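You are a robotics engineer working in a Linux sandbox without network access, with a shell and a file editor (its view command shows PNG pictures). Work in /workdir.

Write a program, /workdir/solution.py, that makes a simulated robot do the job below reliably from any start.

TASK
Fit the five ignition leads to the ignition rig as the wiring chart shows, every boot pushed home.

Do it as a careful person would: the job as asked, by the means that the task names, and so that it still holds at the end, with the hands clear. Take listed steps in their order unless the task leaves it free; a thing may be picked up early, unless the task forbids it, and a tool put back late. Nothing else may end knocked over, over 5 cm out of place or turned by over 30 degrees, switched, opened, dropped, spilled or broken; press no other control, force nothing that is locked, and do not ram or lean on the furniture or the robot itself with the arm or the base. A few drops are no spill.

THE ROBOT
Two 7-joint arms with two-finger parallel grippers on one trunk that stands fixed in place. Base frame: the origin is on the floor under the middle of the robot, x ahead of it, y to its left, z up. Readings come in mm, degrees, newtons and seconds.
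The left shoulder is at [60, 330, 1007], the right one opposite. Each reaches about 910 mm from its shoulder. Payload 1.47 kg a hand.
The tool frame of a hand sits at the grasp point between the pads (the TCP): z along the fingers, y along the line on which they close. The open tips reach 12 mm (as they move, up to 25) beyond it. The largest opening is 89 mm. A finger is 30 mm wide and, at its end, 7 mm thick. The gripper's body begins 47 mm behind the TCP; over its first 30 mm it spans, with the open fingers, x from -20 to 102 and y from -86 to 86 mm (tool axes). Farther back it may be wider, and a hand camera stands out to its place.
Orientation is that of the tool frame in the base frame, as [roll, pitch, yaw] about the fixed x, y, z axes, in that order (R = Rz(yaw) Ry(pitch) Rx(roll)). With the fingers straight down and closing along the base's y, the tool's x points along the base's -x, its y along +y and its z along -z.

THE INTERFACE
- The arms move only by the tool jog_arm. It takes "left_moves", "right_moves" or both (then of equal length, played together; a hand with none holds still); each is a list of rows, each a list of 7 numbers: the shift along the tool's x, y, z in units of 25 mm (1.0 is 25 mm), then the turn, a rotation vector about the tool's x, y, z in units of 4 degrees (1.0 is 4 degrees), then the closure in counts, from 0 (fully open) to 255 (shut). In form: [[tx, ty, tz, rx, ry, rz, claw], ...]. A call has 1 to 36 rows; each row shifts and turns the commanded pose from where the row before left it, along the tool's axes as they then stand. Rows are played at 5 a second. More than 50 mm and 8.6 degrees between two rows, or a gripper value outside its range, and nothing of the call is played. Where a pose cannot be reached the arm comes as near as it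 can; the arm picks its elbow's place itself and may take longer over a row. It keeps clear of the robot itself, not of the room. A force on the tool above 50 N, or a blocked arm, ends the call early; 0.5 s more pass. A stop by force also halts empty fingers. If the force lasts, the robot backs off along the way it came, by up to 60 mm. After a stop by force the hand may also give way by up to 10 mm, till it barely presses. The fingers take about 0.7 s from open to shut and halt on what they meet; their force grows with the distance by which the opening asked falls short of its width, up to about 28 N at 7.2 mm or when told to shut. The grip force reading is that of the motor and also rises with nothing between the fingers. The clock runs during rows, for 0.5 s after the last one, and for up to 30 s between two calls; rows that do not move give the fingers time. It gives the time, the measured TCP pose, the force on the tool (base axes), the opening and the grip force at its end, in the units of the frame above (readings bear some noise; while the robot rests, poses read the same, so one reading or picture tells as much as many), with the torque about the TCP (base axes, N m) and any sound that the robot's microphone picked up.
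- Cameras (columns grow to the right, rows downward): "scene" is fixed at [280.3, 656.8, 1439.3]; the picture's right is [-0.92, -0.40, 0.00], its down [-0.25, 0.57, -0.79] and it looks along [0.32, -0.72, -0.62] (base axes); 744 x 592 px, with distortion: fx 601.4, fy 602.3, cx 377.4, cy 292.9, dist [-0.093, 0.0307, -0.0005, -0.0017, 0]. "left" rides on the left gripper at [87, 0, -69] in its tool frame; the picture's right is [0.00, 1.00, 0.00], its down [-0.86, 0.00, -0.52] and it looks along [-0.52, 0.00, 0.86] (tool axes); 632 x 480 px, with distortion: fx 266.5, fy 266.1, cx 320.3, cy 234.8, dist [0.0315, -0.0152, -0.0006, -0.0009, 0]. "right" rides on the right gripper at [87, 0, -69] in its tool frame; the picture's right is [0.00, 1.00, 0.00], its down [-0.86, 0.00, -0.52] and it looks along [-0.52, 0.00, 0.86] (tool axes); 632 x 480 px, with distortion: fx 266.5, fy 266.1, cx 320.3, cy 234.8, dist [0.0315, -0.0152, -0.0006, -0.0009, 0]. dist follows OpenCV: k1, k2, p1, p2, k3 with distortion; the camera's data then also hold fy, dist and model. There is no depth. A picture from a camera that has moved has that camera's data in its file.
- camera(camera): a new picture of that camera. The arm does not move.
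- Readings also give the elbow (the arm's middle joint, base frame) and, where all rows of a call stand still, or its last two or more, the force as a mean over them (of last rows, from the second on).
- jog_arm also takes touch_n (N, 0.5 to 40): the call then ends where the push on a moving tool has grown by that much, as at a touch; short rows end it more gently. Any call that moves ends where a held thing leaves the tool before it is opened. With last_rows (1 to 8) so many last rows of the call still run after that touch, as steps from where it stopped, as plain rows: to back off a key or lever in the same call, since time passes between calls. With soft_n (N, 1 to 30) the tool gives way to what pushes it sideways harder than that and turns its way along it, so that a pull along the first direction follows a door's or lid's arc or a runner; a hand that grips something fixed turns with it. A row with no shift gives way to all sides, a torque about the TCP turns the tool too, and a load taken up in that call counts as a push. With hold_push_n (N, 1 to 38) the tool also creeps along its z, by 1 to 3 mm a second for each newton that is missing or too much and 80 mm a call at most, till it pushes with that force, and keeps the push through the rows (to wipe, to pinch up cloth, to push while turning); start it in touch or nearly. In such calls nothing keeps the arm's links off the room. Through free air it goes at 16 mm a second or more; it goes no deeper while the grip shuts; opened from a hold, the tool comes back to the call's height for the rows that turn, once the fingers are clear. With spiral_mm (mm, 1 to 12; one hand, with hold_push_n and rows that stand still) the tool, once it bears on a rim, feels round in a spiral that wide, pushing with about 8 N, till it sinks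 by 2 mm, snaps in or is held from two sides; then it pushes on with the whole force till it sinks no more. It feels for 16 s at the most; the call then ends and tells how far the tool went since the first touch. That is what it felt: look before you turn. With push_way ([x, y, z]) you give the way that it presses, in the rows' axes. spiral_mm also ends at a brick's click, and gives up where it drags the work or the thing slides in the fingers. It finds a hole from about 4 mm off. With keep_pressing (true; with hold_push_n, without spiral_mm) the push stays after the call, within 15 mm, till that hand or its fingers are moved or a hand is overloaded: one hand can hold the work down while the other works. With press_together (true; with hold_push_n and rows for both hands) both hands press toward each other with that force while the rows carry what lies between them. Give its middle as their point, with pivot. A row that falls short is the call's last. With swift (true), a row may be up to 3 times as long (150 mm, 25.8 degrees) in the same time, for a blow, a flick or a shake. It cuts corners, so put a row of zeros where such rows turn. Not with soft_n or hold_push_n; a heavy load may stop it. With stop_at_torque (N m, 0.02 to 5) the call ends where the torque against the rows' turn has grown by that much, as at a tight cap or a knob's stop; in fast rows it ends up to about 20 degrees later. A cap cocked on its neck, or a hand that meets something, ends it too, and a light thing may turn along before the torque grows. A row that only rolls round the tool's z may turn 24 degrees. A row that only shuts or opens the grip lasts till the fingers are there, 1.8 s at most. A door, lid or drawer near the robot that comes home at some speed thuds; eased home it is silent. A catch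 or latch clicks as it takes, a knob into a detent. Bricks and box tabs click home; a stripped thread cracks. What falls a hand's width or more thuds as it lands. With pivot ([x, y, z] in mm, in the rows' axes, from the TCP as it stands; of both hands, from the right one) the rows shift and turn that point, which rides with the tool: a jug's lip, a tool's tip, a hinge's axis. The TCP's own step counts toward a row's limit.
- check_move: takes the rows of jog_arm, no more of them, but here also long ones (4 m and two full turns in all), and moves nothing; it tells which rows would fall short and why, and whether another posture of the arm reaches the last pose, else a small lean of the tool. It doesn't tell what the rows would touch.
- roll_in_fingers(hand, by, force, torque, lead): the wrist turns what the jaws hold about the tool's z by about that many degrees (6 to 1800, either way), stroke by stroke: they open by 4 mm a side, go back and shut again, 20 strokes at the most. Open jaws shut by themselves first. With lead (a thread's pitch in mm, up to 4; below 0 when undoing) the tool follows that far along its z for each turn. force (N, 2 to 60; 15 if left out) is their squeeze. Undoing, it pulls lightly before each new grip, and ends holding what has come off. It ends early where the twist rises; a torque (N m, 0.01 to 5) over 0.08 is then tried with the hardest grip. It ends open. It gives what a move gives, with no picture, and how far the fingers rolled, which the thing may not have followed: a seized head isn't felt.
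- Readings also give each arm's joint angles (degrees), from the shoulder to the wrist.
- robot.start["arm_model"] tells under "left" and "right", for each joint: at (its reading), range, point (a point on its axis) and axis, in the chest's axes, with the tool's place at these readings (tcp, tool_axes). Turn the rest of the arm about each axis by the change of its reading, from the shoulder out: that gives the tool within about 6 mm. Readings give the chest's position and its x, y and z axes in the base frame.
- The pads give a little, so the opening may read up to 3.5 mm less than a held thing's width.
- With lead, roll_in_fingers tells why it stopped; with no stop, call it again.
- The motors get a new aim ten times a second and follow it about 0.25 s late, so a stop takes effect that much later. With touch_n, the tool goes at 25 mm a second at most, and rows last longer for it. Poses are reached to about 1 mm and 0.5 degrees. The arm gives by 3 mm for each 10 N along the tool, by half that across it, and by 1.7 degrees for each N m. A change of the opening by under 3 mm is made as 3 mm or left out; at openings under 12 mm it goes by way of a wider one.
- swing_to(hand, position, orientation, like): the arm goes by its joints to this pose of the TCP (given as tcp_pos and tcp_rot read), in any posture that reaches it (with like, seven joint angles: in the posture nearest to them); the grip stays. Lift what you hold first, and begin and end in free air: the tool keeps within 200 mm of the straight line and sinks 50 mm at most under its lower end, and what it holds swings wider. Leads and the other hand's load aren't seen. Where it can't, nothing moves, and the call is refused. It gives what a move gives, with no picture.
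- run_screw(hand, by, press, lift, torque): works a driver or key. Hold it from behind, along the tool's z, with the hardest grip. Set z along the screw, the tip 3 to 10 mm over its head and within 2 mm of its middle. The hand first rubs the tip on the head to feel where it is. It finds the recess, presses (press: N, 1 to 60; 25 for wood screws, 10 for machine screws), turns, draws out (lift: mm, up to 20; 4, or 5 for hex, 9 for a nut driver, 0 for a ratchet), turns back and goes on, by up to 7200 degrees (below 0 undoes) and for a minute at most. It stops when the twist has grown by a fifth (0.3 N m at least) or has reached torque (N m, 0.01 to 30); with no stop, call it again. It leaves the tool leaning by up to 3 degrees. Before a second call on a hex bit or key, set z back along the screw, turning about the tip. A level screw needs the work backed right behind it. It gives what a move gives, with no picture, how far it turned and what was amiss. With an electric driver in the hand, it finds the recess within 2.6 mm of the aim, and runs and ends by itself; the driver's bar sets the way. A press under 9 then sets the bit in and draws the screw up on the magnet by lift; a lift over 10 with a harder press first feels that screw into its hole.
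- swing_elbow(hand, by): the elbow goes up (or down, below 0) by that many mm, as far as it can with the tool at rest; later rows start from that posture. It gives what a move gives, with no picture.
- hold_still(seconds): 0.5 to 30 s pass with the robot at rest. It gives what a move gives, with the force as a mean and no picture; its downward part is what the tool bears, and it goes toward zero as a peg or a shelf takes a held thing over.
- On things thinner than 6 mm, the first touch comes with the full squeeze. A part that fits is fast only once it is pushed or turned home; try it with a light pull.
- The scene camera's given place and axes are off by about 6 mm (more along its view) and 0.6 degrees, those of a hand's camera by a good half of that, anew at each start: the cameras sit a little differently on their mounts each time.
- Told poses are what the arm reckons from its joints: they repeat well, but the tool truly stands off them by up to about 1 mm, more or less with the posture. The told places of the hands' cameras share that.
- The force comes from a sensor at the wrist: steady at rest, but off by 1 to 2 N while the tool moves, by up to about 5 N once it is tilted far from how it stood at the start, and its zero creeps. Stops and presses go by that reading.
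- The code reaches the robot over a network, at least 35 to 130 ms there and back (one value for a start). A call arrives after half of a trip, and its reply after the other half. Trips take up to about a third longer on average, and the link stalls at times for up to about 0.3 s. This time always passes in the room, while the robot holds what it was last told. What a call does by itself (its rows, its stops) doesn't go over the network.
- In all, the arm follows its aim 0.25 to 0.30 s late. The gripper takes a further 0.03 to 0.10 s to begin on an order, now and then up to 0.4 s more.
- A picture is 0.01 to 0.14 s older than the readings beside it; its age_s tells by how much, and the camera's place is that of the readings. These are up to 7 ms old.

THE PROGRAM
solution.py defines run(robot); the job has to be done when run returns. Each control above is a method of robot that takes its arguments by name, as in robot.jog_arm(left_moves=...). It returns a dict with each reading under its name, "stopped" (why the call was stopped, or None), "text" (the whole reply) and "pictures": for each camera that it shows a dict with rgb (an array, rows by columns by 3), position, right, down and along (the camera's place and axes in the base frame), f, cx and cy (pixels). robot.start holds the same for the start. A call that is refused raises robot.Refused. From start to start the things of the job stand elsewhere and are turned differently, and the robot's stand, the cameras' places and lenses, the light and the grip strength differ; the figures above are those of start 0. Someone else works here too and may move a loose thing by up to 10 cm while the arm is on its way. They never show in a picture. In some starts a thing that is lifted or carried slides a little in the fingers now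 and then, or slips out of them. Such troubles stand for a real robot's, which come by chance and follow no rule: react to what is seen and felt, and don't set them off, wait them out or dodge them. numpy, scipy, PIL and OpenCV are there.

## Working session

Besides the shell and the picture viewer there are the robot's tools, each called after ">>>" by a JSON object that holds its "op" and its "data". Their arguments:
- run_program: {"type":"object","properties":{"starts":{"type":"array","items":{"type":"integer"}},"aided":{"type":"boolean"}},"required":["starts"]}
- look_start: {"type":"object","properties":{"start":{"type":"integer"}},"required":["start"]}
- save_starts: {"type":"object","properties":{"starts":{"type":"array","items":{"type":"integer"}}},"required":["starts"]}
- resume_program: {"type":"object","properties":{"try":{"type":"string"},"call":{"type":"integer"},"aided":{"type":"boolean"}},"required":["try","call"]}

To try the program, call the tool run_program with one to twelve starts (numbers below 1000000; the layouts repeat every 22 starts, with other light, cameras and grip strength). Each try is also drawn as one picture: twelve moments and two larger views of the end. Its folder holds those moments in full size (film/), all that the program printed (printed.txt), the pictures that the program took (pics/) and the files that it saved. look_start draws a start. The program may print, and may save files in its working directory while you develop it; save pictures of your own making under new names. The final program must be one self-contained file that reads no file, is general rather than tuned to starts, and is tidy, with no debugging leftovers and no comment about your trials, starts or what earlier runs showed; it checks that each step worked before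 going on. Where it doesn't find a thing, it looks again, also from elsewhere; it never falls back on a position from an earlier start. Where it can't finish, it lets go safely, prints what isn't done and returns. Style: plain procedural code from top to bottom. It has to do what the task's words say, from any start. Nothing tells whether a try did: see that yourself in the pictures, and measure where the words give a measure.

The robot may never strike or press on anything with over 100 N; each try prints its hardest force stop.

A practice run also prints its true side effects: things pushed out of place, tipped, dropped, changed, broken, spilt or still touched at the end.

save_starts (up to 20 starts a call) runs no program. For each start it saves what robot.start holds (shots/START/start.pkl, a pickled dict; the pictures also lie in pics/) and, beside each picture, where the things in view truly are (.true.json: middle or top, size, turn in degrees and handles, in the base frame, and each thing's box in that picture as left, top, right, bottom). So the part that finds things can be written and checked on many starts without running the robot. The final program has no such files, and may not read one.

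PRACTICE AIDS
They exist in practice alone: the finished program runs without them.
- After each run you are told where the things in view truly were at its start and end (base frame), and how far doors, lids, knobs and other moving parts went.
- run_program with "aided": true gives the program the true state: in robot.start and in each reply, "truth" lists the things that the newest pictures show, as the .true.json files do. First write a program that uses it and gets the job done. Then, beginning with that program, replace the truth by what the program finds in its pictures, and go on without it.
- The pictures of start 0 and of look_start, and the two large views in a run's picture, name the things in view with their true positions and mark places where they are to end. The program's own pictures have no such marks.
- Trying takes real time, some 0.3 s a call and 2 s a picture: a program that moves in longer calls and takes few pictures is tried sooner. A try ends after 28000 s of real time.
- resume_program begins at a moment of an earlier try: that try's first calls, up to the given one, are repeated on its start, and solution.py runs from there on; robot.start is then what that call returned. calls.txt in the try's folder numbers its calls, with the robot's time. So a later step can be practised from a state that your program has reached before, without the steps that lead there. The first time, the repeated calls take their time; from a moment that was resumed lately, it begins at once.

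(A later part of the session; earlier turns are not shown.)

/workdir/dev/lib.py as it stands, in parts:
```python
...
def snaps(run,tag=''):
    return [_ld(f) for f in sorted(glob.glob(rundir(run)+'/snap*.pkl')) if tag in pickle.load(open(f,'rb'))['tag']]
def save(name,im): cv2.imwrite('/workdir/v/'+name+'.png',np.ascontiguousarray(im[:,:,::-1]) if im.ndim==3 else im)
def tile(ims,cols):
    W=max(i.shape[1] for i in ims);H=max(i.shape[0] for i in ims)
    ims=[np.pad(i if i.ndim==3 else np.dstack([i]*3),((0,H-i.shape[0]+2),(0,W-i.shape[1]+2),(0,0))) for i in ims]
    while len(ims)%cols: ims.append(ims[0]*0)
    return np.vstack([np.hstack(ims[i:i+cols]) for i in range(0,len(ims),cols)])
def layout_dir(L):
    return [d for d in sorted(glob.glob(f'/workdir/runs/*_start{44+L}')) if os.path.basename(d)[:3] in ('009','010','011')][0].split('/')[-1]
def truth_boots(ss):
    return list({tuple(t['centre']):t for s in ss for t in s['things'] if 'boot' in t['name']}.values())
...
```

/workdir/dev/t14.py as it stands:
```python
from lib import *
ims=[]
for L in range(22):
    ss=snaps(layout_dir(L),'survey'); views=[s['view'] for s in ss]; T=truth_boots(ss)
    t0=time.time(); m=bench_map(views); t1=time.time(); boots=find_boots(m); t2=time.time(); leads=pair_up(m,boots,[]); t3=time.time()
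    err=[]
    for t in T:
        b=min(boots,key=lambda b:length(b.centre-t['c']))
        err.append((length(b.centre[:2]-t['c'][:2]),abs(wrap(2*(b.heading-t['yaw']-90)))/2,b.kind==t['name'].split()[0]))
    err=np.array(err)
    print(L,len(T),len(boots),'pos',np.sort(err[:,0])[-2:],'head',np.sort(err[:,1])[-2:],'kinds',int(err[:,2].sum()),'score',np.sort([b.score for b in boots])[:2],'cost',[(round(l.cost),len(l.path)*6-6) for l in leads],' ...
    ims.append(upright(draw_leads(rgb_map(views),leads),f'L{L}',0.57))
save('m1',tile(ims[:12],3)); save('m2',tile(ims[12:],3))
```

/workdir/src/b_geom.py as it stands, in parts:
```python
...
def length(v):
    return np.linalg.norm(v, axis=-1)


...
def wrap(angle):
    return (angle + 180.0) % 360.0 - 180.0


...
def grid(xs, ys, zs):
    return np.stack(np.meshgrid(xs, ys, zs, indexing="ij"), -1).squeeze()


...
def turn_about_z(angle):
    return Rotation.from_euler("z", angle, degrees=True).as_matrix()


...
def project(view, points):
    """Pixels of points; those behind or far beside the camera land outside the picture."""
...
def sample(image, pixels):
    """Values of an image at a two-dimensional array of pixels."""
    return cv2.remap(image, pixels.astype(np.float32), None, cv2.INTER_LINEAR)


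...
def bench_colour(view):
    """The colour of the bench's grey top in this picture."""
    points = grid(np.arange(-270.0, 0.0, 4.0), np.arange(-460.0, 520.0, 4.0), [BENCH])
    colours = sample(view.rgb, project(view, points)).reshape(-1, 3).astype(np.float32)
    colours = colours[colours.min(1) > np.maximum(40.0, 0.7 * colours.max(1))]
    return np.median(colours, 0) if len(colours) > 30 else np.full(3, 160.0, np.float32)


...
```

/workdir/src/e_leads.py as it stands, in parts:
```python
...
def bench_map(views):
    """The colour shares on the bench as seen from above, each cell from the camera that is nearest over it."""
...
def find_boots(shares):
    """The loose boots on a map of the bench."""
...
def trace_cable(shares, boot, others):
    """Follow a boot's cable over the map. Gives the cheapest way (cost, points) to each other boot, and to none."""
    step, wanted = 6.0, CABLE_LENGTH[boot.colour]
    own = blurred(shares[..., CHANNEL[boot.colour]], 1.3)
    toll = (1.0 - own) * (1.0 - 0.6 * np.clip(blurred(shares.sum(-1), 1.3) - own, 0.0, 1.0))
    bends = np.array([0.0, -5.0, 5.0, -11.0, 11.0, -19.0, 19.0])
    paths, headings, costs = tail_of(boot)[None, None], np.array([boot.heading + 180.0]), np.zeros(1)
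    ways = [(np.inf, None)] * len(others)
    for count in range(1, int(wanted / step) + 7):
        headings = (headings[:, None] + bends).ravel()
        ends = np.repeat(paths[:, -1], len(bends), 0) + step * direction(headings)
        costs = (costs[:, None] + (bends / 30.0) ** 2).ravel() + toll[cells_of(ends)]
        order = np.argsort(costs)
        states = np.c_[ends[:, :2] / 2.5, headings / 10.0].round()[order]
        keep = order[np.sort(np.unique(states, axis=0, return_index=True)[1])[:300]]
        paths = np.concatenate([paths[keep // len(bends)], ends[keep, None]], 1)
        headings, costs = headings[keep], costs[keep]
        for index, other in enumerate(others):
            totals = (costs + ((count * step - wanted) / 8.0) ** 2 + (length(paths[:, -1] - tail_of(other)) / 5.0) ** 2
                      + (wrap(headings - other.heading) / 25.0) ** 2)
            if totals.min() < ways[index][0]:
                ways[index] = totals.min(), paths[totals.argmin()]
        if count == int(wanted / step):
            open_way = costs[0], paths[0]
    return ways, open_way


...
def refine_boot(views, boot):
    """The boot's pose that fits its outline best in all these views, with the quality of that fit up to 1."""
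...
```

View /workdir/v/m1.png

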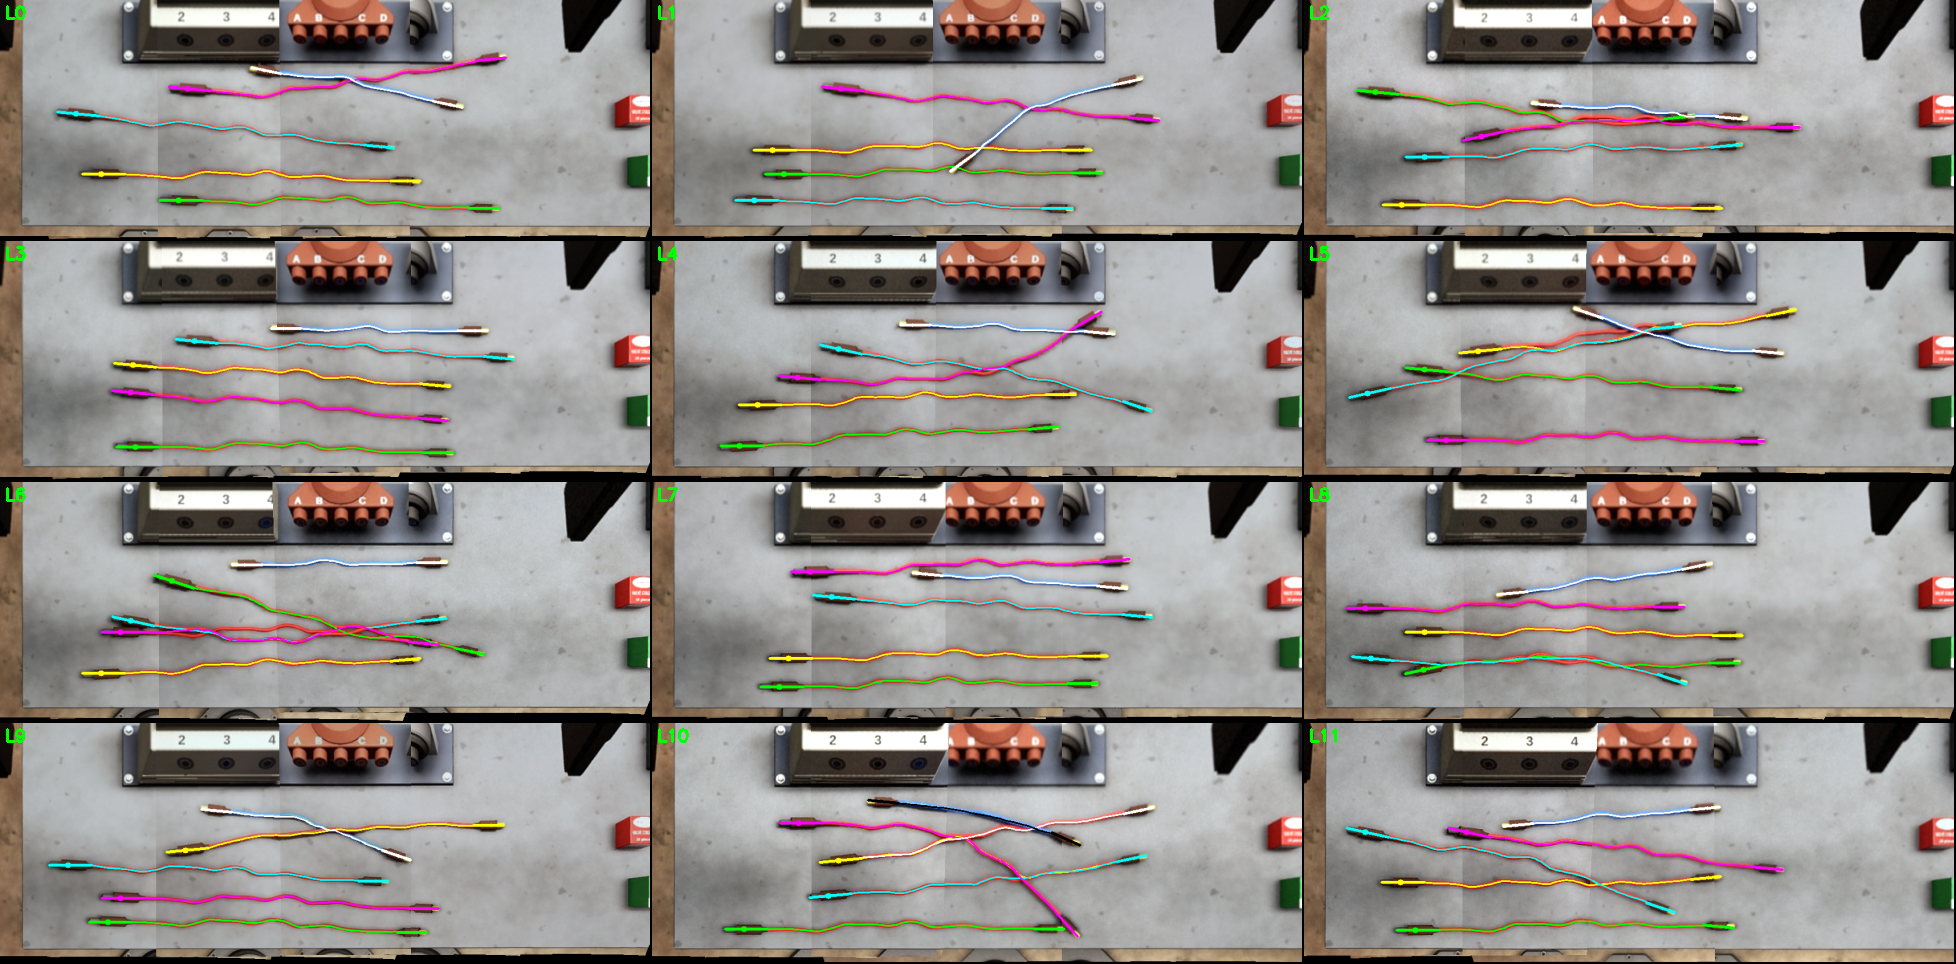

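```bash
cd /workdir/dev && cat > t15.py <<'EOF'
from lib import *
for L in (6,10,11,18,20):
    ss=snaps(layout_dir(L),'survey'); T=truth_boots(ss)
    boots=find_boots(bench_map([s['view'] for s in ss]))
    for t in T:
        b=min(boots,key=lambda b:length(b.centre-t['c']))
        e=wrap(2*(b.heading-t['yaw']-90))/2
        if abs(e)>6 or b.score<0.8 or L==10: print(L,t['name'],t['c'],t['yaw'],t['tilt'],b.kind,b.colour,b.centre,b.heading,round(b.score,2))
E=[]
for L in range(22):
    d=layout_dir(L); A=snaps(d,'nadir'); B=snaps(d,'oblique')
    for a,b in zip(A,B):
        v=a['view']
        t=min([t for t in a['things'] if 'boot' in t['name']],key=lambda t:length(t['c'][:2]-v.place[:2]))
        t0=time.time()
        boots=find_boots(bench_map([v])); boot=min(boots,key=lambda q:length(q.centre-t['c'])); t1=time.time()
        r,q=refine_boot([v,b['view']],boot)
        e=(r.centre-t['c'])@turn_about_z(r.heading)
        E.append([*e,wrap(2*(r.heading-t['yaw']-90))/2,abs(r.pitch)-abs(t['tilt']-90),q,t1-t0,time.time()-t1,boot.kind=='long'])
        if np.abs(e).max()>2.2 or abs(E[-1][3])>3 or abs(E[-1][4])>3: print(L,boot.kind,t['c'],t['tilt'],np.array(E[-1]))
E=np.array(E)
for k in (0,1): print(E[E[:,-1]==k].mean(0),E[E[:,-1]==k].std(0),E[E[:,-1]==k][:,5].min())
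EOF
python3 t15.py
```

```text
6 long boot [-65.94 295.69 -47.94] 175.0 93 long red [-64.  298.  -50.2] 72.0 0.96
6 short boot [-189.47 -228.42  -47.94] -177.0 97 short red [-188.  -228.   -51.2] -102.0 0.95
6 short boot [-173.54 -148.4   -43.94] 7.0 94 short red [-174.  -148.   -51.2] -96.0 0.92
10 long boot [-253.15  437.84  -50.16] 0.0 90 long red [-252.   438.   -50.2] 90.0 0.99
10 short boot [-251.91 -100.16  -51.16] 0.0 90 short red [-252.  -102.   -51.2] -90.0 0.91
10 long boot [-193.09  289.86  -50.16] 5.0 90 long red [-194.   290.   -50.2] 96.0 0.96
10 short boot [-129.84 -245.11  -51.16] 10.0 90 short red [-128.  -246.   -51.2] -78.0 0.91
10 long boot [-67.11 343.92 -50.16] 0.0 90 long red [-66.  342.  -50.2] 90.0 0.93
10 short boot [-249.89 -134.16  -50.16] -55.0 87 short red [-248.  -132.   -51.2] -138.0 0.92
10 long boot [-132.08  270.89  -50.16] 7.0 90 long red [-132.   272.   -50.2] 96.0 0.99
10 short boot [ -43.83 -259.07  -51.16] 10.0 90 short red [ -44.  -258.   -51.2] -78.0 0.89
10 short boot [-30.04 199.94 -51.16] 178.0 89 short blue [-28.  198.  -51.2] 84.0 0.88
10 short boot [ -95.89 -129.09  -50.16] -20.0 88 short blue [ -96.  -130.   -51.2] -114.0 0.85
11 short boot [-216.83  -29.04  -49.94] -30.0 87 short red [-216.   -30.   -51.2] -108.0 0.92
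11 short boot [-246.18 -133.95  -50.94] 1.0 90 short red [-248.  -132.   -51.2] -96.0 0.84
18 short boot [ -87.61 -254.68  -50.33] 3.0 93 short red [ -86.  -256.   -51.2] -78.0 0.86
18 short boot [ -21.35 -125.81  -50.33] 13.0 84 short red [ -20.  -126.   -51.2] -66.0 0.66
18 short boot [ -44.34 -120.77  -50.33] 8.0 91 short blue [ -42.  -116.   -51.2] -78.0 0.68
20 short boot [ -56.96 -134.7   -49.97] 9.0 84 short red [ -56.  -136.   -51.2] -66.0 0.84
0 short [   5.79 -264.44  -50.96] 90 [ 1.4   0.05 -1.26 -0.3   3.79  0.81  0.48  0.13  0.  ]
0 short [ -74.08 -191.29  -50.96] 90 [ 2.41  0.76 -2.81  1.04  6.19  0.77  1.72  0.1   0.  ]
1 short [ -33.17 -239.88  -50.61] 90 [ 0.9   0.59 -2.65 -0.61  7.63  0.77  0.53  0.11  0.  ]
1 short [ -99.16 -267.9   -50.61] 90 [ 0.59  0.84 -2.35  0.12  3.95  0.8   0.33  0.1   0.  ]
2 short [ -97.86 -157.18  -51.04] 90 [ 1.52  0.37 -3.26  0.15  8.39  0.74  0.48  0.11  0.  ]
3 short [ -49.31 -235.73  -51.29] 90 [ 0.35 -0.03 -2.74  0.61  7.8   0.78  1.03  0.11  0.  ]
3 long [-110.29  366.17  -50.29] 90 [ 2.39 -1.33 -0.78  0.19  1.59  0.79  1.21  0.09  1.  ]
3 short [ -95.24 -279.8   -51.29] 90 [ 0.3  -0.42 -2.19  0.06  3.96  0.81  0.51  0.12  0.  ]
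4 short [ -28.97 -170.    -49.06] 85 [ 1.44  0.88 -2.07  8.09  3.04  0.77  2.25  0.12  0.  ]
4 short [ -52.   -191.97  -50.06] 90 [ 1.65  1.18 -3.85 -1.12  5.78  0.77  2.06  0.1   0.  ]
5 long [-114.98  389.11  -48.96] 88 [-0.02  0.79 -1.66  3.59  1.43  0.84  1.46  0.11  1.  ]
5 short [-46.56 -39.99 -43.96] 90 [ 0.7   0.52 -3.99 -1.54  4.48  0.65  1.87  0.09  0.  ]
5 short [ -15.83 -241.03  -50.96] 90 [ 0.8  -0.61 -1.91  0.31  4.41  0.8   0.91  0.11  0.  ]
6 long [-65.94 295.69 -47.94] 93 [ 0.74  0.09 -1.34 -8.14 -0.48  0.86  1.77  0.08  1.  ]
6 short [-173.54 -148.4   -43.94] 94 [  0.71  -0.01  -3.42 -13.83  -3.61   0.79   0.7    0.09   0.  ]
6 short [-189.47 -228.42  -47.94] 97 [  0.03   0.88  -2.98 -16.03  -4.1    0.82   0.55   0.09   0.  ]
7 short [ -28.57 -217.17  -50.56] 90 [ 0.47 -0.87 -2.39  0.19  5.71  0.78  1.45  0.16  0.  ]
7 short [ -74.56 -214.1   -50.56] 90 [ 1.14 -0.93 -3.7   0.38  8.27  0.74  1.64  0.12  0.  ]
8 short [-236.56  -50.03  -50.05] 90 [ 0.38 -1.22 -2.78  0.59  4.56  0.8   1.69  0.13  0.  ]
8 short [-38.64 -94.4  -51.05] 90 [ 0.5  -1.46 -3.71 -0.27  7.53  0.74  1.9   0.11  0.  ]
9 short [-124.76 -100.11  -49.81] 91 [-0.18 -0.73 -2.33  2.84  3.58  0.79  2.69  0.11  0.  ]
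10 short [ -95.89 -129.09  -50.16] 88 [ 1.75 -0.22 -4.01  0.6   7.9   0.69  0.86  0.11  0.  ]
10 short [-251.91 -100.16  -51.16] 90 [-0.33 -0.19 -3.17 -0.48  5.42  0.77  1.16  0.14  0.  ]
11 short [ -41.09 -107.62  -50.94] 90 [ 2.41  0.09 -4.47  0.12  7.58  0.67  0.99  0.12  0.  ]
11 short [-146.46 -219.27  -50.94] 90 [ 0.79  0.37 -2.91  1.17  6.18  0.72  0.49  0.1   0.  ]
12 short [-176.89 -107.69  -43.66] 90 [ 0.96 -0.36 -2.54 -1.12  3.76  0.79  1.85  0.11  0.  ]
12 short [ -29.13 -245.96  -50.66] 90 [ 0.53 -0.1  -1.28  0.02  4.68  0.82  0.79  0.1   0.  ]
13 short [-91.72 -69.75 -50.49] 88 [-0.45  0.13 -1.73  4.74  4.5   0.79  0.8   0.1   0.  ]
13 short [  -7.67 -132.69  -51.49] 90 [ 0.23  0.64 -2.03 -0.37  7.36  0.77  1.14  0.19  0.  ]
14 long [-108.23  393.61  -49.  ] 88 [ 0.96  0.17 -1.15  4.63  0.05  0.88  1.55  0.1   1.  ]
14 short [-25.58 -47.27 -50.  ] 86 [-0.86  0.45 -1.53  8.86  4.09  0.77  1.53  0.1   0.  ]
15 short [-178.95 -156.88  -45.06] 91 [ 0.43 -0.08 -3.37 -3.88  3.42  0.78  0.74  0.1   0.  ]
15 short [-121.98 -180.94  -50.06] 91 [ 1.04  0.66 -3.3  -1.55  2.79  0.78  0.74  0.1   0.  ]
16 short [-174.41 -198.73  -49.98] 92 [-0.26 -0.17 -2.55  0.46  1.09  0.79  1.39  0.11  0.  ]
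16 short [ -45.54 -261.99  -50.98] 90 [-0.78 -1.22 -1.96 -0.65  4.12  0.8   1.09  0.13  0.  ]
17 long [-91.27 274.63 -43.12] 93 [ 0.25  0.26 -0.97 -5.11 -1.99  0.84  1.91  0.18  1.  ]
17 short [ -58.34 -241.44  -51.12] 90 [ 0.99 -0.95 -2.07 -0.13  7.08  0.77  1.28  0.22  0.  ]
17 short [-105.07 -111.34  -51.12] 90 [ 0.97 -0.82 -1.3  -0.02  4.03  0.8   2.97  0.11  0.  ]
18 short [ -21.35 -125.81  -50.33] 84 [ 0.71 -0.31 -2.38 11.74  5.82  0.65  0.95  0.23  0.  ]
18 short [ -44.34 -120.77  -50.33] 91 [ 3.04  0.7  -5.06 -1.77  6.08  0.63  1.15  0.14  0.  ]
19 short [-187.   -195.89  -50.19] 88 [ 1.39  0.44 -1.62  2.16  3.91  0.78  0.93  0.09  0.  ]
19 short [ -94.   -188.92  -51.19] 90 [ 1.42  0.19 -2.38  0.13  7.48  0.76  1.58  0.15  0.  ]
20 short [ -56.96 -134.7   -49.97] 84 [ 0.59 -0.82 -1.3  13.1   3.96  0.78  1.24  0.12  0.  ]
20 short [-106.07  -74.78  -49.97] 90 [ 0.44 -0.31 -1.7   0.03  6.26  0.68  1.19  0.12  0.  ]
21 short [-103.19 -110.69  -50.08] 86 [ 0.47  0.28 -1.74  9.57  3.48  0.81  1.27  0.1   0.  ]
21 short [ -80.26 -253.7   -51.08] 90 [ 1.2   0.37 -1.63  0.28  3.81  0.82  0.41  0.1   0.  ]
[ 0.7  -0.02 -2.57  0.54  4.52  0.77  1.18  0.12  0.  ] [0.85 0.64 0.91 4.95 2.84 0.05 0.61 0.03 0.  ] 0.6311639270186772
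[ 0.4   0.07 -0.61 -0.17  1.03  0.85  1.49  0.1   1.  ] [0.75 0.64 0.46 1.77 0.82 0.02 0.29 0.02 0.  ] 0.7871246455318893
```

```bash
cd /workdir && python3 - <<'EOF'
s=open('src/e_leads.py').read()
s=s.replace("states = np.c_[ends[:, :2] / 2.5, headings / 10.0].round()[order]\n        keep = order[np.sort(np.unique(states, axis=0, return_index=True)[1])[:300]]",
"states = np.c_[ends[:, :2] / 3.0, headings / 12.0].round() @ [1e6, 1e3, 1.0]\n        keep = order[np.sort(np.unique(states[order], return_index=True)[1])[:1000]]")
open('src/e_leads.py','w').write(s)
EOF
cat > src/d_chart.py <<'EOF'


def wiring_in(view):
    """The pairs (tower, cylinder) that the chart's red wires join, or None if they cannot be made out.

    Each wire drops from a cylinder, runs level and rises to a tower, so the order of the level stretches'
    left ends gives their cylinders and that of their right ends their towers.
    """
    cell = 0.5
    wall = grid([270.0], np.arange(380.0, -150.0, -cell), np.arange(130.0, -70.0, -cell)).transpose(1, 0, 2)
    red, green, blue = np.moveaxis(sample(view.rgb, project(view, wall)) / bench_colour(view), -1, 0).astype(np.float32)
    paper = cv2.morphologyEx(blue, cv2.MORPH_CLOSE, np.ones((15, 1)))
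    ink = (paper > 0.75) & (green < 0.85 * paper) & (red > 1.25 * green) & (green < 1.3 * blue)
    level = cv2.morphologyEx(ink.astype(np.uint8), cv2.MORPH_OPEN, np.ones((1, 15)))
    level = cv2.morphologyEx(level, cv2.MORPH_CLOSE, np.ones((1, 27)))
    boxes = cv2.connectedComponentsWithStats(level)[2][1:] * cell
    wires = [(x, x + width) for x, y, width, height, _ in boxes
             if width > 45 and height < 4 + 0.1 * width
             and ink[int(y / cell):int((y + height) / cell), int(x / cell):int((x + width) / cell)].any(0).mean() > 0.85]
    save('dbg', (level * 155 + ink * 100).astype(np.uint8)) if 'save' in globals() else None  #DEV
    if len(wires) != 4:
        return None
    lefts, rights = np.array(wires).T
    if np.diff(np.r_[np.sort(lefts), np.sort(rights)]).min() < 6.0:
        return None
    return [("ABCD"[np.sum(rights < right)], "1234"[np.sum(lefts < left)]) for left, right in wires]
EOF
cd dev && cat > t16.py <<'EOF'
from lib import *
ims=[]
for L in range(22):
    s=snaps(layout_dir(L),'chart')[0]; v=s['view']
    w=wiring_in(v); print(L,w and sorted(w))
    if L in (0,5,8,14,17,18) or w is None:
        wall=grid([270.0], np.arange(380.0, -150.0, -.5), np.arange(130.0, -70.0, -.5)).transpose(1, 0, 2)
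        ims+=[cv2.resize(i,None,fx=.45,fy=.45,interpolation=cv2.INTER_AREA) for i in (sample(v.rgb,project(v,wall)),cv2.imread('/workdir/v/dbg.png'))]
save('m3',tile(ims[:24],4))
EOF
python3 t16.py; python3 t14.py | cut -d' ' -f1,2,3,15- | cut -c1-140
```

```text
0 [('A', '1'), ('B', '3'), ('C', '4'), ('D', '2')]
1 [('A', '1'), ('B', '3'), ('C', '4'), ('D', '2')]
2 [('A', '1'), ('B', '3'), ('C', '4'), ('D', '2')]
3 [('A', '1'), ('B', '3'), ('C', '4'), ('D', '2')]
4 [('A', '1'), ('B', '3'), ('C', '4'), ('D', '2')]
5 [('A', '1'), ('B', '3'), ('C', '4'), ('D', '2')]
6 [('A', '1'), ('B', '3'), ('C', '4'), ('D', '2')]
7 None
8 [('A', '1'), ('B', '3'), ('C', '4'), ('D', '2')]
9 None
10 None
11 [('A', '1'), ('B', '3'), ('C', '4'), ('D', '2')]
12 [('A', '1'), ('B', '3'), ('C', '4'), ('D', '2')]
13 [('A', '1'), ('B', '3'), ('C', '4'), ('D', '2')]
14 [('A', '1'), ('B', '3'), ('C', '4'), ('D', '2')]
15 [('A', '2'), ('B', '1'), ('C', '3'), ('D', '4')]
16 [('A', '1'), ('B', '3'), ('C', '4'), ('D', '2')]
17 [('A', '1'), ('B', '3'), ('C', '4'), ('D', '2')]
18 [('A', '1'), ('B', '3'), ('C', '4'), ('D', '2')]
19 [('A', '1'), ('B', '3'), ('C', '4'), ('D', '2')]
20 [('A', '1'), ('B', '3'), ('C', '4'), ('D', '2')]
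21 [('A', '1'), ('B', '3'), ('C', '4'), ('D', '2')]
0 10 10 ] cost [(4, 474), (4, 468), (4, 468), (6, 474), (4, 276)] 0.5 2.1 0.6
1 10 10 cost [(5, 468), (7, 474), (4, 468), (7, 474), (5, 276)] 0.4 1.8 0.7
2 10 10 [0.83 0.89] cost [(3, 474), (3, 474), (3, 468), (2, 468), (7, 276)] 0.4 1.8 0.6
3 10 10 0.92] cost [(3, 468), (4, 468), (5, 474), (3, 468), (3, 276)] 0.4 2.0 0.6
4 10 10 cost [(4, 474), (4, 468), (4, 468), (5, 468), (7, 276)] 0.4 2.4 0.6
5 10 10 cost [(3, 468), (7, 474), (3, 474), (4, 468), (8, 270)] 0.4 2.1 0.6
6 10 10 cost [(6, 474), (4, 474), (3, 468), (3, 474), (4, 276)] 0.4 1.9 0.7
7 10 10 0.91] cost [(4, 468), (4, 474), (4, 474), (5, 468), (4, 276)] 0.4 2.1 0.7
8 10 10 cost [(2, 468), (4, 468), (5, 468), (4, 468), (2, 276)] 0.4 2.1 0.7
9 10 10 0.91] cost [(7, 468), (5, 468), (5, 474), (5, 468), (10, 276)] 0.5 3.0 0.8
10 10 10 cost [(4, 474), (7, 474), (4, 474), (3, 468), (2, 276)] 0.5 2.7 0.8
11 10 10 0.87] cost [(4, 468), (3, 474), (3, 474), (4, 468), (2, 276)] 0.5 2.4 0.7
12 10 10 0.91] cost [(3, 474), (5, 474), (6, 474), (3, 468), (3, 276)] 0.5 2.2 0.7
13 10 10 cost [(8, 468), (4, 468), (4, 468), (4, 468), (9, 270)] 0.4 2.0 0.6
14 10 10 0.91] cost [(2, 468), (4, 468), (3, 474), (4, 468), (4, 276)] 0.4 2.2 0.6
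15 10 10 cost [(4, 468), (4, 468), (4, 468), (2, 468), (3, 270)] 0.4 1.9 0.7
16 10 10 cost [(3, 474), (3, 474), (4, 474), (2, 468), (3, 276)] 0.4 2.2 0.6
17 10 9 score [0.81 0.91] cost [(4, 468), (4, 468), (6, 468), (4, 474), (3, 276)] 0.4 2.3 0.6
18 10 10 0.68] cost [(3, 474), (4, 468), (4, 474), (4, 468), (11, 270)] 0.4 2.2 0.7
19 10 10  0.92] cost [(4, 468), (4, 474), (3, 474), (3, 468), (3, 276)] 0.5 2.1 0.6
20 10 10 0.88] cost [(4, 468), (3, 468), (6, 474), (3, 474), (6, 276)] 0.4 2.0 0.6
21 10 10 [0.85 0.93] cost [(4, 468), (4, 468), (4, 474), (9, 474), (6, 276)] 0.5 2.2 0.7
```

View /workdir/v/m3.png

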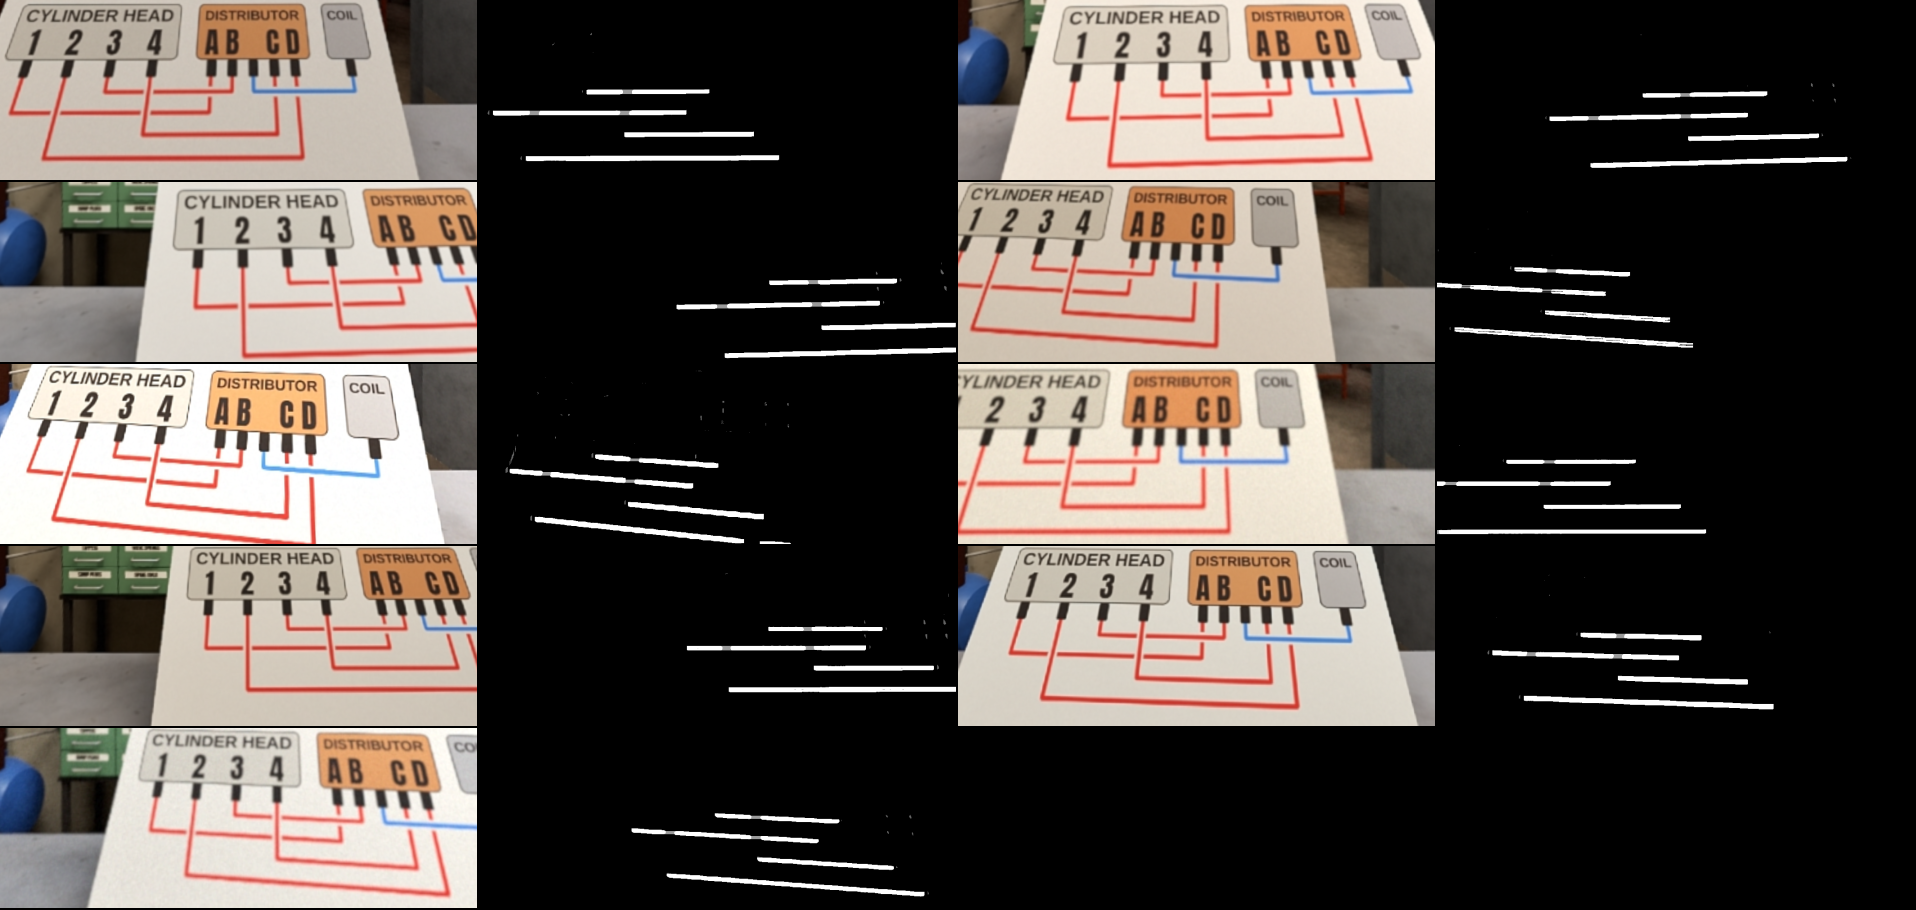

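```bash
cd /workdir && ls -la . src old dev && cat src/a_head.py src/b_geom.py
```

```text
.:
total 60
drwxr-xr-x 10 agent agent  4096 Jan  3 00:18 .
drwxr-xr-x 22 root  root   4096 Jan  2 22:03 ..
drwxr-xr-x  2 agent agent  4096 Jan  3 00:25 dev
drwxr-xr-x  2 agent agent  4096 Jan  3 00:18 old
drwxr-xr-x  2 agent agent  4096 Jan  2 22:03 pics
drwxr-xr-x 33 agent agent  4096 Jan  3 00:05 runs
drwxr-xr-x 42 agent agent  4096 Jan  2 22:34 shots
-rw-r--r--  1 agent agent 18270 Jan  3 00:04 solution.py
drwxr-xr-x  2 agent agent  4096 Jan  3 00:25 src
drwxr-xr-x  3 agent agent  4096 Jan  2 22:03 start0
drwxr-xr-x  2 agent agent  4096 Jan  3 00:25 v

dev:
total 124
drwxr-xr-x  2 agent agent 4096 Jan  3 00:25 .
drwxr-xr-x 10 agent agent 4096 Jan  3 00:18 ..
-rw-r--r--  1 agent agent  309 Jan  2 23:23 E25.pkl
-rw-r--r--  1 agent agent 2764 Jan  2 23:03 base.py
-rw-r--r--  1 agent agent 1035 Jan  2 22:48 crop.py
-rw-r--r--  1 agent agent  819 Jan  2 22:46 e1.py
-rw-r--r--  1 agent agent 1499 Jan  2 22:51 e2.py
-rw-r--r--  1 agent agent 2048 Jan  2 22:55 e3.py
-rw-r--r--  1 agent agent 1315 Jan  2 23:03 e4.py
-rw-r--r--  1 agent agent 1620 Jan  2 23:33 e5.py
-rw-r--r--  1 agent agent 2619 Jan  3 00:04 e6.py
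-rw-r--r--  1 agent agent 2942 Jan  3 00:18 lib.py
-rw-r--r--  1 agent agent  574 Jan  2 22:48 mont.py
-rw-r--r--  1 agent agent  435 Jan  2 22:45 sheet.py
-rw-r--r--  1 agent agent  641 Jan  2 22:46 t1.py
-rw-r--r--  1 agent agent  834 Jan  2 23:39 t10.py
-rw-r--r--  1 agent agent  680 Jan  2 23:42 t11.py
-rw-r--r--  1 agent agent 1831 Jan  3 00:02 t12.py
-rw-r--r--  1 agent agent  373 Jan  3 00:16 t13.py
-rw-r--r--  1 agent agent  881 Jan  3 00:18 t14.py
-rw-r--r--  1 agent agent 1242 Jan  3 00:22 t15.py
-rw-r--r--  1 agent agent  470 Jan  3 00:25 t16.py
-rw-r--r--  1 agent agent  219 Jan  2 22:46 t2.py
-rw-r--r--  1 agent agent  490 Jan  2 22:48 t3.py
-rw-r--r--  1 agent agent  869 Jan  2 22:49 t4.py
-rw-r--r--  1 agent agent 2482 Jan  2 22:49 t5.py
-rw-r--r--  1 agent agent  763 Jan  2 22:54 t6.py
-rw-r--r--  1 agent agent  976 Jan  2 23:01 t7.py
-rw-r--r--  1 agent agent 2466 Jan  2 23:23 t8.py
-rw-r--r--  1 agent agent  732 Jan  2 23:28 t9.py
-rw-r--r--  1 agent agent 2545 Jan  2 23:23 u.py

old:
total 36
drwxr-xr-x  2 agent agent 4096 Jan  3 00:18 .
drwxr-xr-x 10 agent agent 4096 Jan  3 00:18 ..
-rw-r--r--  1 agent agent  961 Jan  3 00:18 a_head.py
-rw-r--r--  1 agent agent 2872 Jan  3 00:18 b_geom.py
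-rw-r--r--  1 agent agent 4741 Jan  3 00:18 c_rig.py
-rw-r--r--  1 agent agent 2958 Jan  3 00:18 d_move.py
-rw-r--r--  1 agent agent 2795 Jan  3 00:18 e_setup.py
-rw-r--r--  1 agent agent 1324 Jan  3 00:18 z_dev.py

src:
total 44
drwxr-xr-x  2 agent agent 4096 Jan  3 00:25 .
drwxr-xr-x 10 agent agent 4096 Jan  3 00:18 ..
-rw-r--r--  1 agent agent 1929 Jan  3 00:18 a_head.py
-rw-r--r--  1 agent agent 4256 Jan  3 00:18 b_geom.py
-rw-r--r--  1 agent agent 4085 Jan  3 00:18 c_rig.py
-rw-r--r--  1 agent agent 1567 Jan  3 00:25 d_chart.py
-rw-r--r--  1 agent agent 9528 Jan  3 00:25 e_leads.py
-rw-r--r--  1 agent agent 1324 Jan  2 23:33 z_dev.py
"""Fit the five ignition leads to the ignition rig as its wiring chart shows.

Lengths are in mm and angles in degrees. A pose is a pair (place, axes). Unless said otherwise, all is in the
rig's frame: its origin is the mouth of the distributor's middle tower, x points into the rig, y left and z up.
"""
import itertools
from types import SimpleNamespace

import cv2
import numpy as np
from scipy.optimize import least_squares, linear_sum_assignment, minimize
from scipy.spatial.transform import Rotation

AHEAD, LEFT, UP = np.eye(3)

# The robot.
HANDS = ("left", "right")
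SIDE = {"left": 1.0, "right": -1.0}
CAMERA_MOUNT = np.array([87.0, 0.0, -69.0])
CAMERA_AXIS = np.array([-0.518, 0.0, 0.855])
FULL_OPENING = 88.8
FINGER_LENGTH, FINGER_WIDTH, FINGER_THICKNESS = 25.0, 30.0, 7.0

# The rig: where the sockets lie along its front, and how far the bench is below them.
SOCKETS = {"1": 325.0, "2": 265.0, "3": 205.0, "4": 145.0, "A": 60.0, "B": 30.0,
           "middle": 0.0, "C": -30.0, "D": -60.0, "coil": -140.0}
CAP_CENTRE = np.array([54.0, 0.0, 20.0])
BENCH = -59.2
USUAL_BENCH_HEIGHT = 740.0

# The leads: a boot's radius, and how far its parts lie ahead of its centre.
BOOTS = {"long": SimpleNamespace(radius=9.0, tip=33.0, front=13.5, rear=-29.0, tail=-41.5, grip=-11.0),
         "short": SimpleNamespace(radius=8.0, tip=22.5, front=10.0, rear=-19.0, tail=-31.0, grip=-10.0)}
CABLE_LENGTH = {"red": 472.0, "blue": 280.0}
CABLE_RADIUS = 3.5

# Colours, against the bench's grey: hue, its tolerance and the least saturation.
COLOURS = {"brown": (35.0, 17.0, 0.28), "brass": (85.0, 27.0, 0.3), "red": (3.0, 15.0, 0.5), "blue": (222.0, 25.0, 0.35)}
BROWN, BRASS, RED, BLUE = range(4)
CHANNEL = {"red": RED, "blue": BLUE}

# The map of the bench has cells of 1 mm.
MAP_X, MAP_Y = np.arange(-310.0, 110.0), np.arange(-540.0, 600.0)
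MAP_HEIGHT = BENCH + 7.0


class Stuck(Exception):
    """The job cannot be carried on."""


# ---------------------------------------------------------------- geometry

def length(v):
    return np.linalg.norm(v, axis=-1)


def unit(v):
    return v / np.maximum(length(v), 1e-9)[..., None]


def wrap(angle):
    return (angle + 180.0) % 360.0 - 180.0


def ramp(value, low, high):
    return np.clip((value - low) / (high - low), 0.0, 1.0)


def grid(xs, ys, zs):
    return np.stack(np.meshgrid(xs, ys, zs, indexing="ij"), -1).squeeze()


def direction(heading, pitch=0.0):
    h, p = np.broadcast_arrays(np.radians(heading), np.radians(pitch))
    return np.stack([np.cos(h) * np.cos(p), np.sin(h) * np.cos(p), np.sin(p)], -1)


def heading_of(v):
    return np.degrees(np.arctan2(v[..., 1], v[..., 0]))


def turn_about_z(angle):
    return Rotation.from_euler("z", angle, degrees=True).as_matrix()


def tool_axes(heading, lean=0.0, roll=0.0):
    """Fingers down with the camera behind them, leaned forward and rolled to the right about the heading."""
    return Rotation.from_euler("ZXY", [heading, roll, -lean], degrees=True).as_matrix() @ np.diag([-1.0, 1.0, -1.0])


def angle_between(axes, other):
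    return float(np.degrees(Rotation.from_matrix(axes.T @ other).magnitude()))


def compose(frame, pose):
    """A pose that is given in a frame, as seen from outside that frame."""
    return frame[0] + frame[1] @ pose[0], frame[1] @ pose[1]


def relative(frame, pose):
    """A pose as seen from a frame."""
    return frame[1].T @ (pose[0] - frame[0]), frame[1].T @ pose[1]


def shifted(pose, shift):
    return pose[0] + shift, pose[1]


def mouth(socket):
    return SOCKETS[socket] * LEFT


# ---------------------------------------------------------------- pictures

def view_of(picture, error, rig):
    """A picture with its camera's pose in the rig's frame, corrected by the camera's mounting error."""
    told = np.asarray(picture["position"]), np.stack([picture["right"], picture["down"], picture["along"]], 1)
    place, axes = relative(rig, compose(told, (error[:3], Rotation.from_rotvec(error[3:], degrees=True).as_matrix())))
    return SimpleNamespace(rgb=picture["rgb"], place=place, axes=axes, focal=np.array([picture["f"], picture["fy"]]),
                           centre=np.array([picture["cx"], picture["cy"]]), dist=np.asarray(picture["dist"], float))


def project(view, points):
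    """Pixels of points; those behind or far beside the camera land outside the picture."""
    q = (points - view.place) @ view.axes
    depth = np.maximum(q[..., 2], 1.0)
    x, y = np.clip(q[..., 0] / depth, -1.6, 1.6), np.clip(q[..., 1] / depth, -1.3, 1.3)
    k1, k2, p1, p2, _ = view.dist
    r2 = x * x + y * y
    gain = 1 + k1 * r2 + k2 * r2 * r2
    u = x * gain + 2 * p1 * x * y + p2 * (r2 + 2 * x * x)
    v = y * gain + p1 * (r2 + 2 * y * y) + 2 * p2 * x * y
    return np.stack([u, v], -1) * view.focal + view.centre


def in_picture(view, points, margin=0.0):
    pixels = project(view, points)
    return np.all((pixels >= margin) & (pixels <= np.array(view.rgb.shape[1::-1]) - 1 - margin), -1)


def sample(image, pixels):
    """Values of an image at a two-dimensional array of pixels."""
    return cv2.remap(image, pixels.astype(np.float32), None, cv2.INTER_LINEAR)


def blurred(image, sigma):
    return cv2.GaussianBlur(image.astype(np.float32), (0, 0), sigma)


def bench_colour(view):
    """The colour of the bench's grey top in this picture."""
    points = grid(np.arange(-270.0, 0.0, 4.0), np.arange(-460.0, 520.0, 4.0), [BENCH])
    colours = sample(view.rgb, project(view, points)).reshape(-1, 3).astype(np.float32)
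    colours = colours[colours.min(1) > np.maximum(40.0, 0.7 * colours.max(1))]
    return np.median(colours, 0) if len(colours) > 30 else np.full(3, 160.0, np.float32)


def colour_shares(rgb, grey):
    """How far each pixel shows each of the COLOURS, from 0 to 1."""
    red, green, blue = np.moveaxis(np.log(blurred(rgb, 0.6) / grey + 0.03), -1, 0)
    hue, saturation = np.degrees(np.arctan2(green - blue, red - green)), np.hypot(green - blue, red - green)
    return np.dstack([ramp(tolerance - np.abs(wrap(hue - middle)), -4.0, 4.0) * ramp(saturation, least - 0.15, least + 0.15)
                      for middle, tolerance, least in COLOURS.values()]).astype(np.float32)
```

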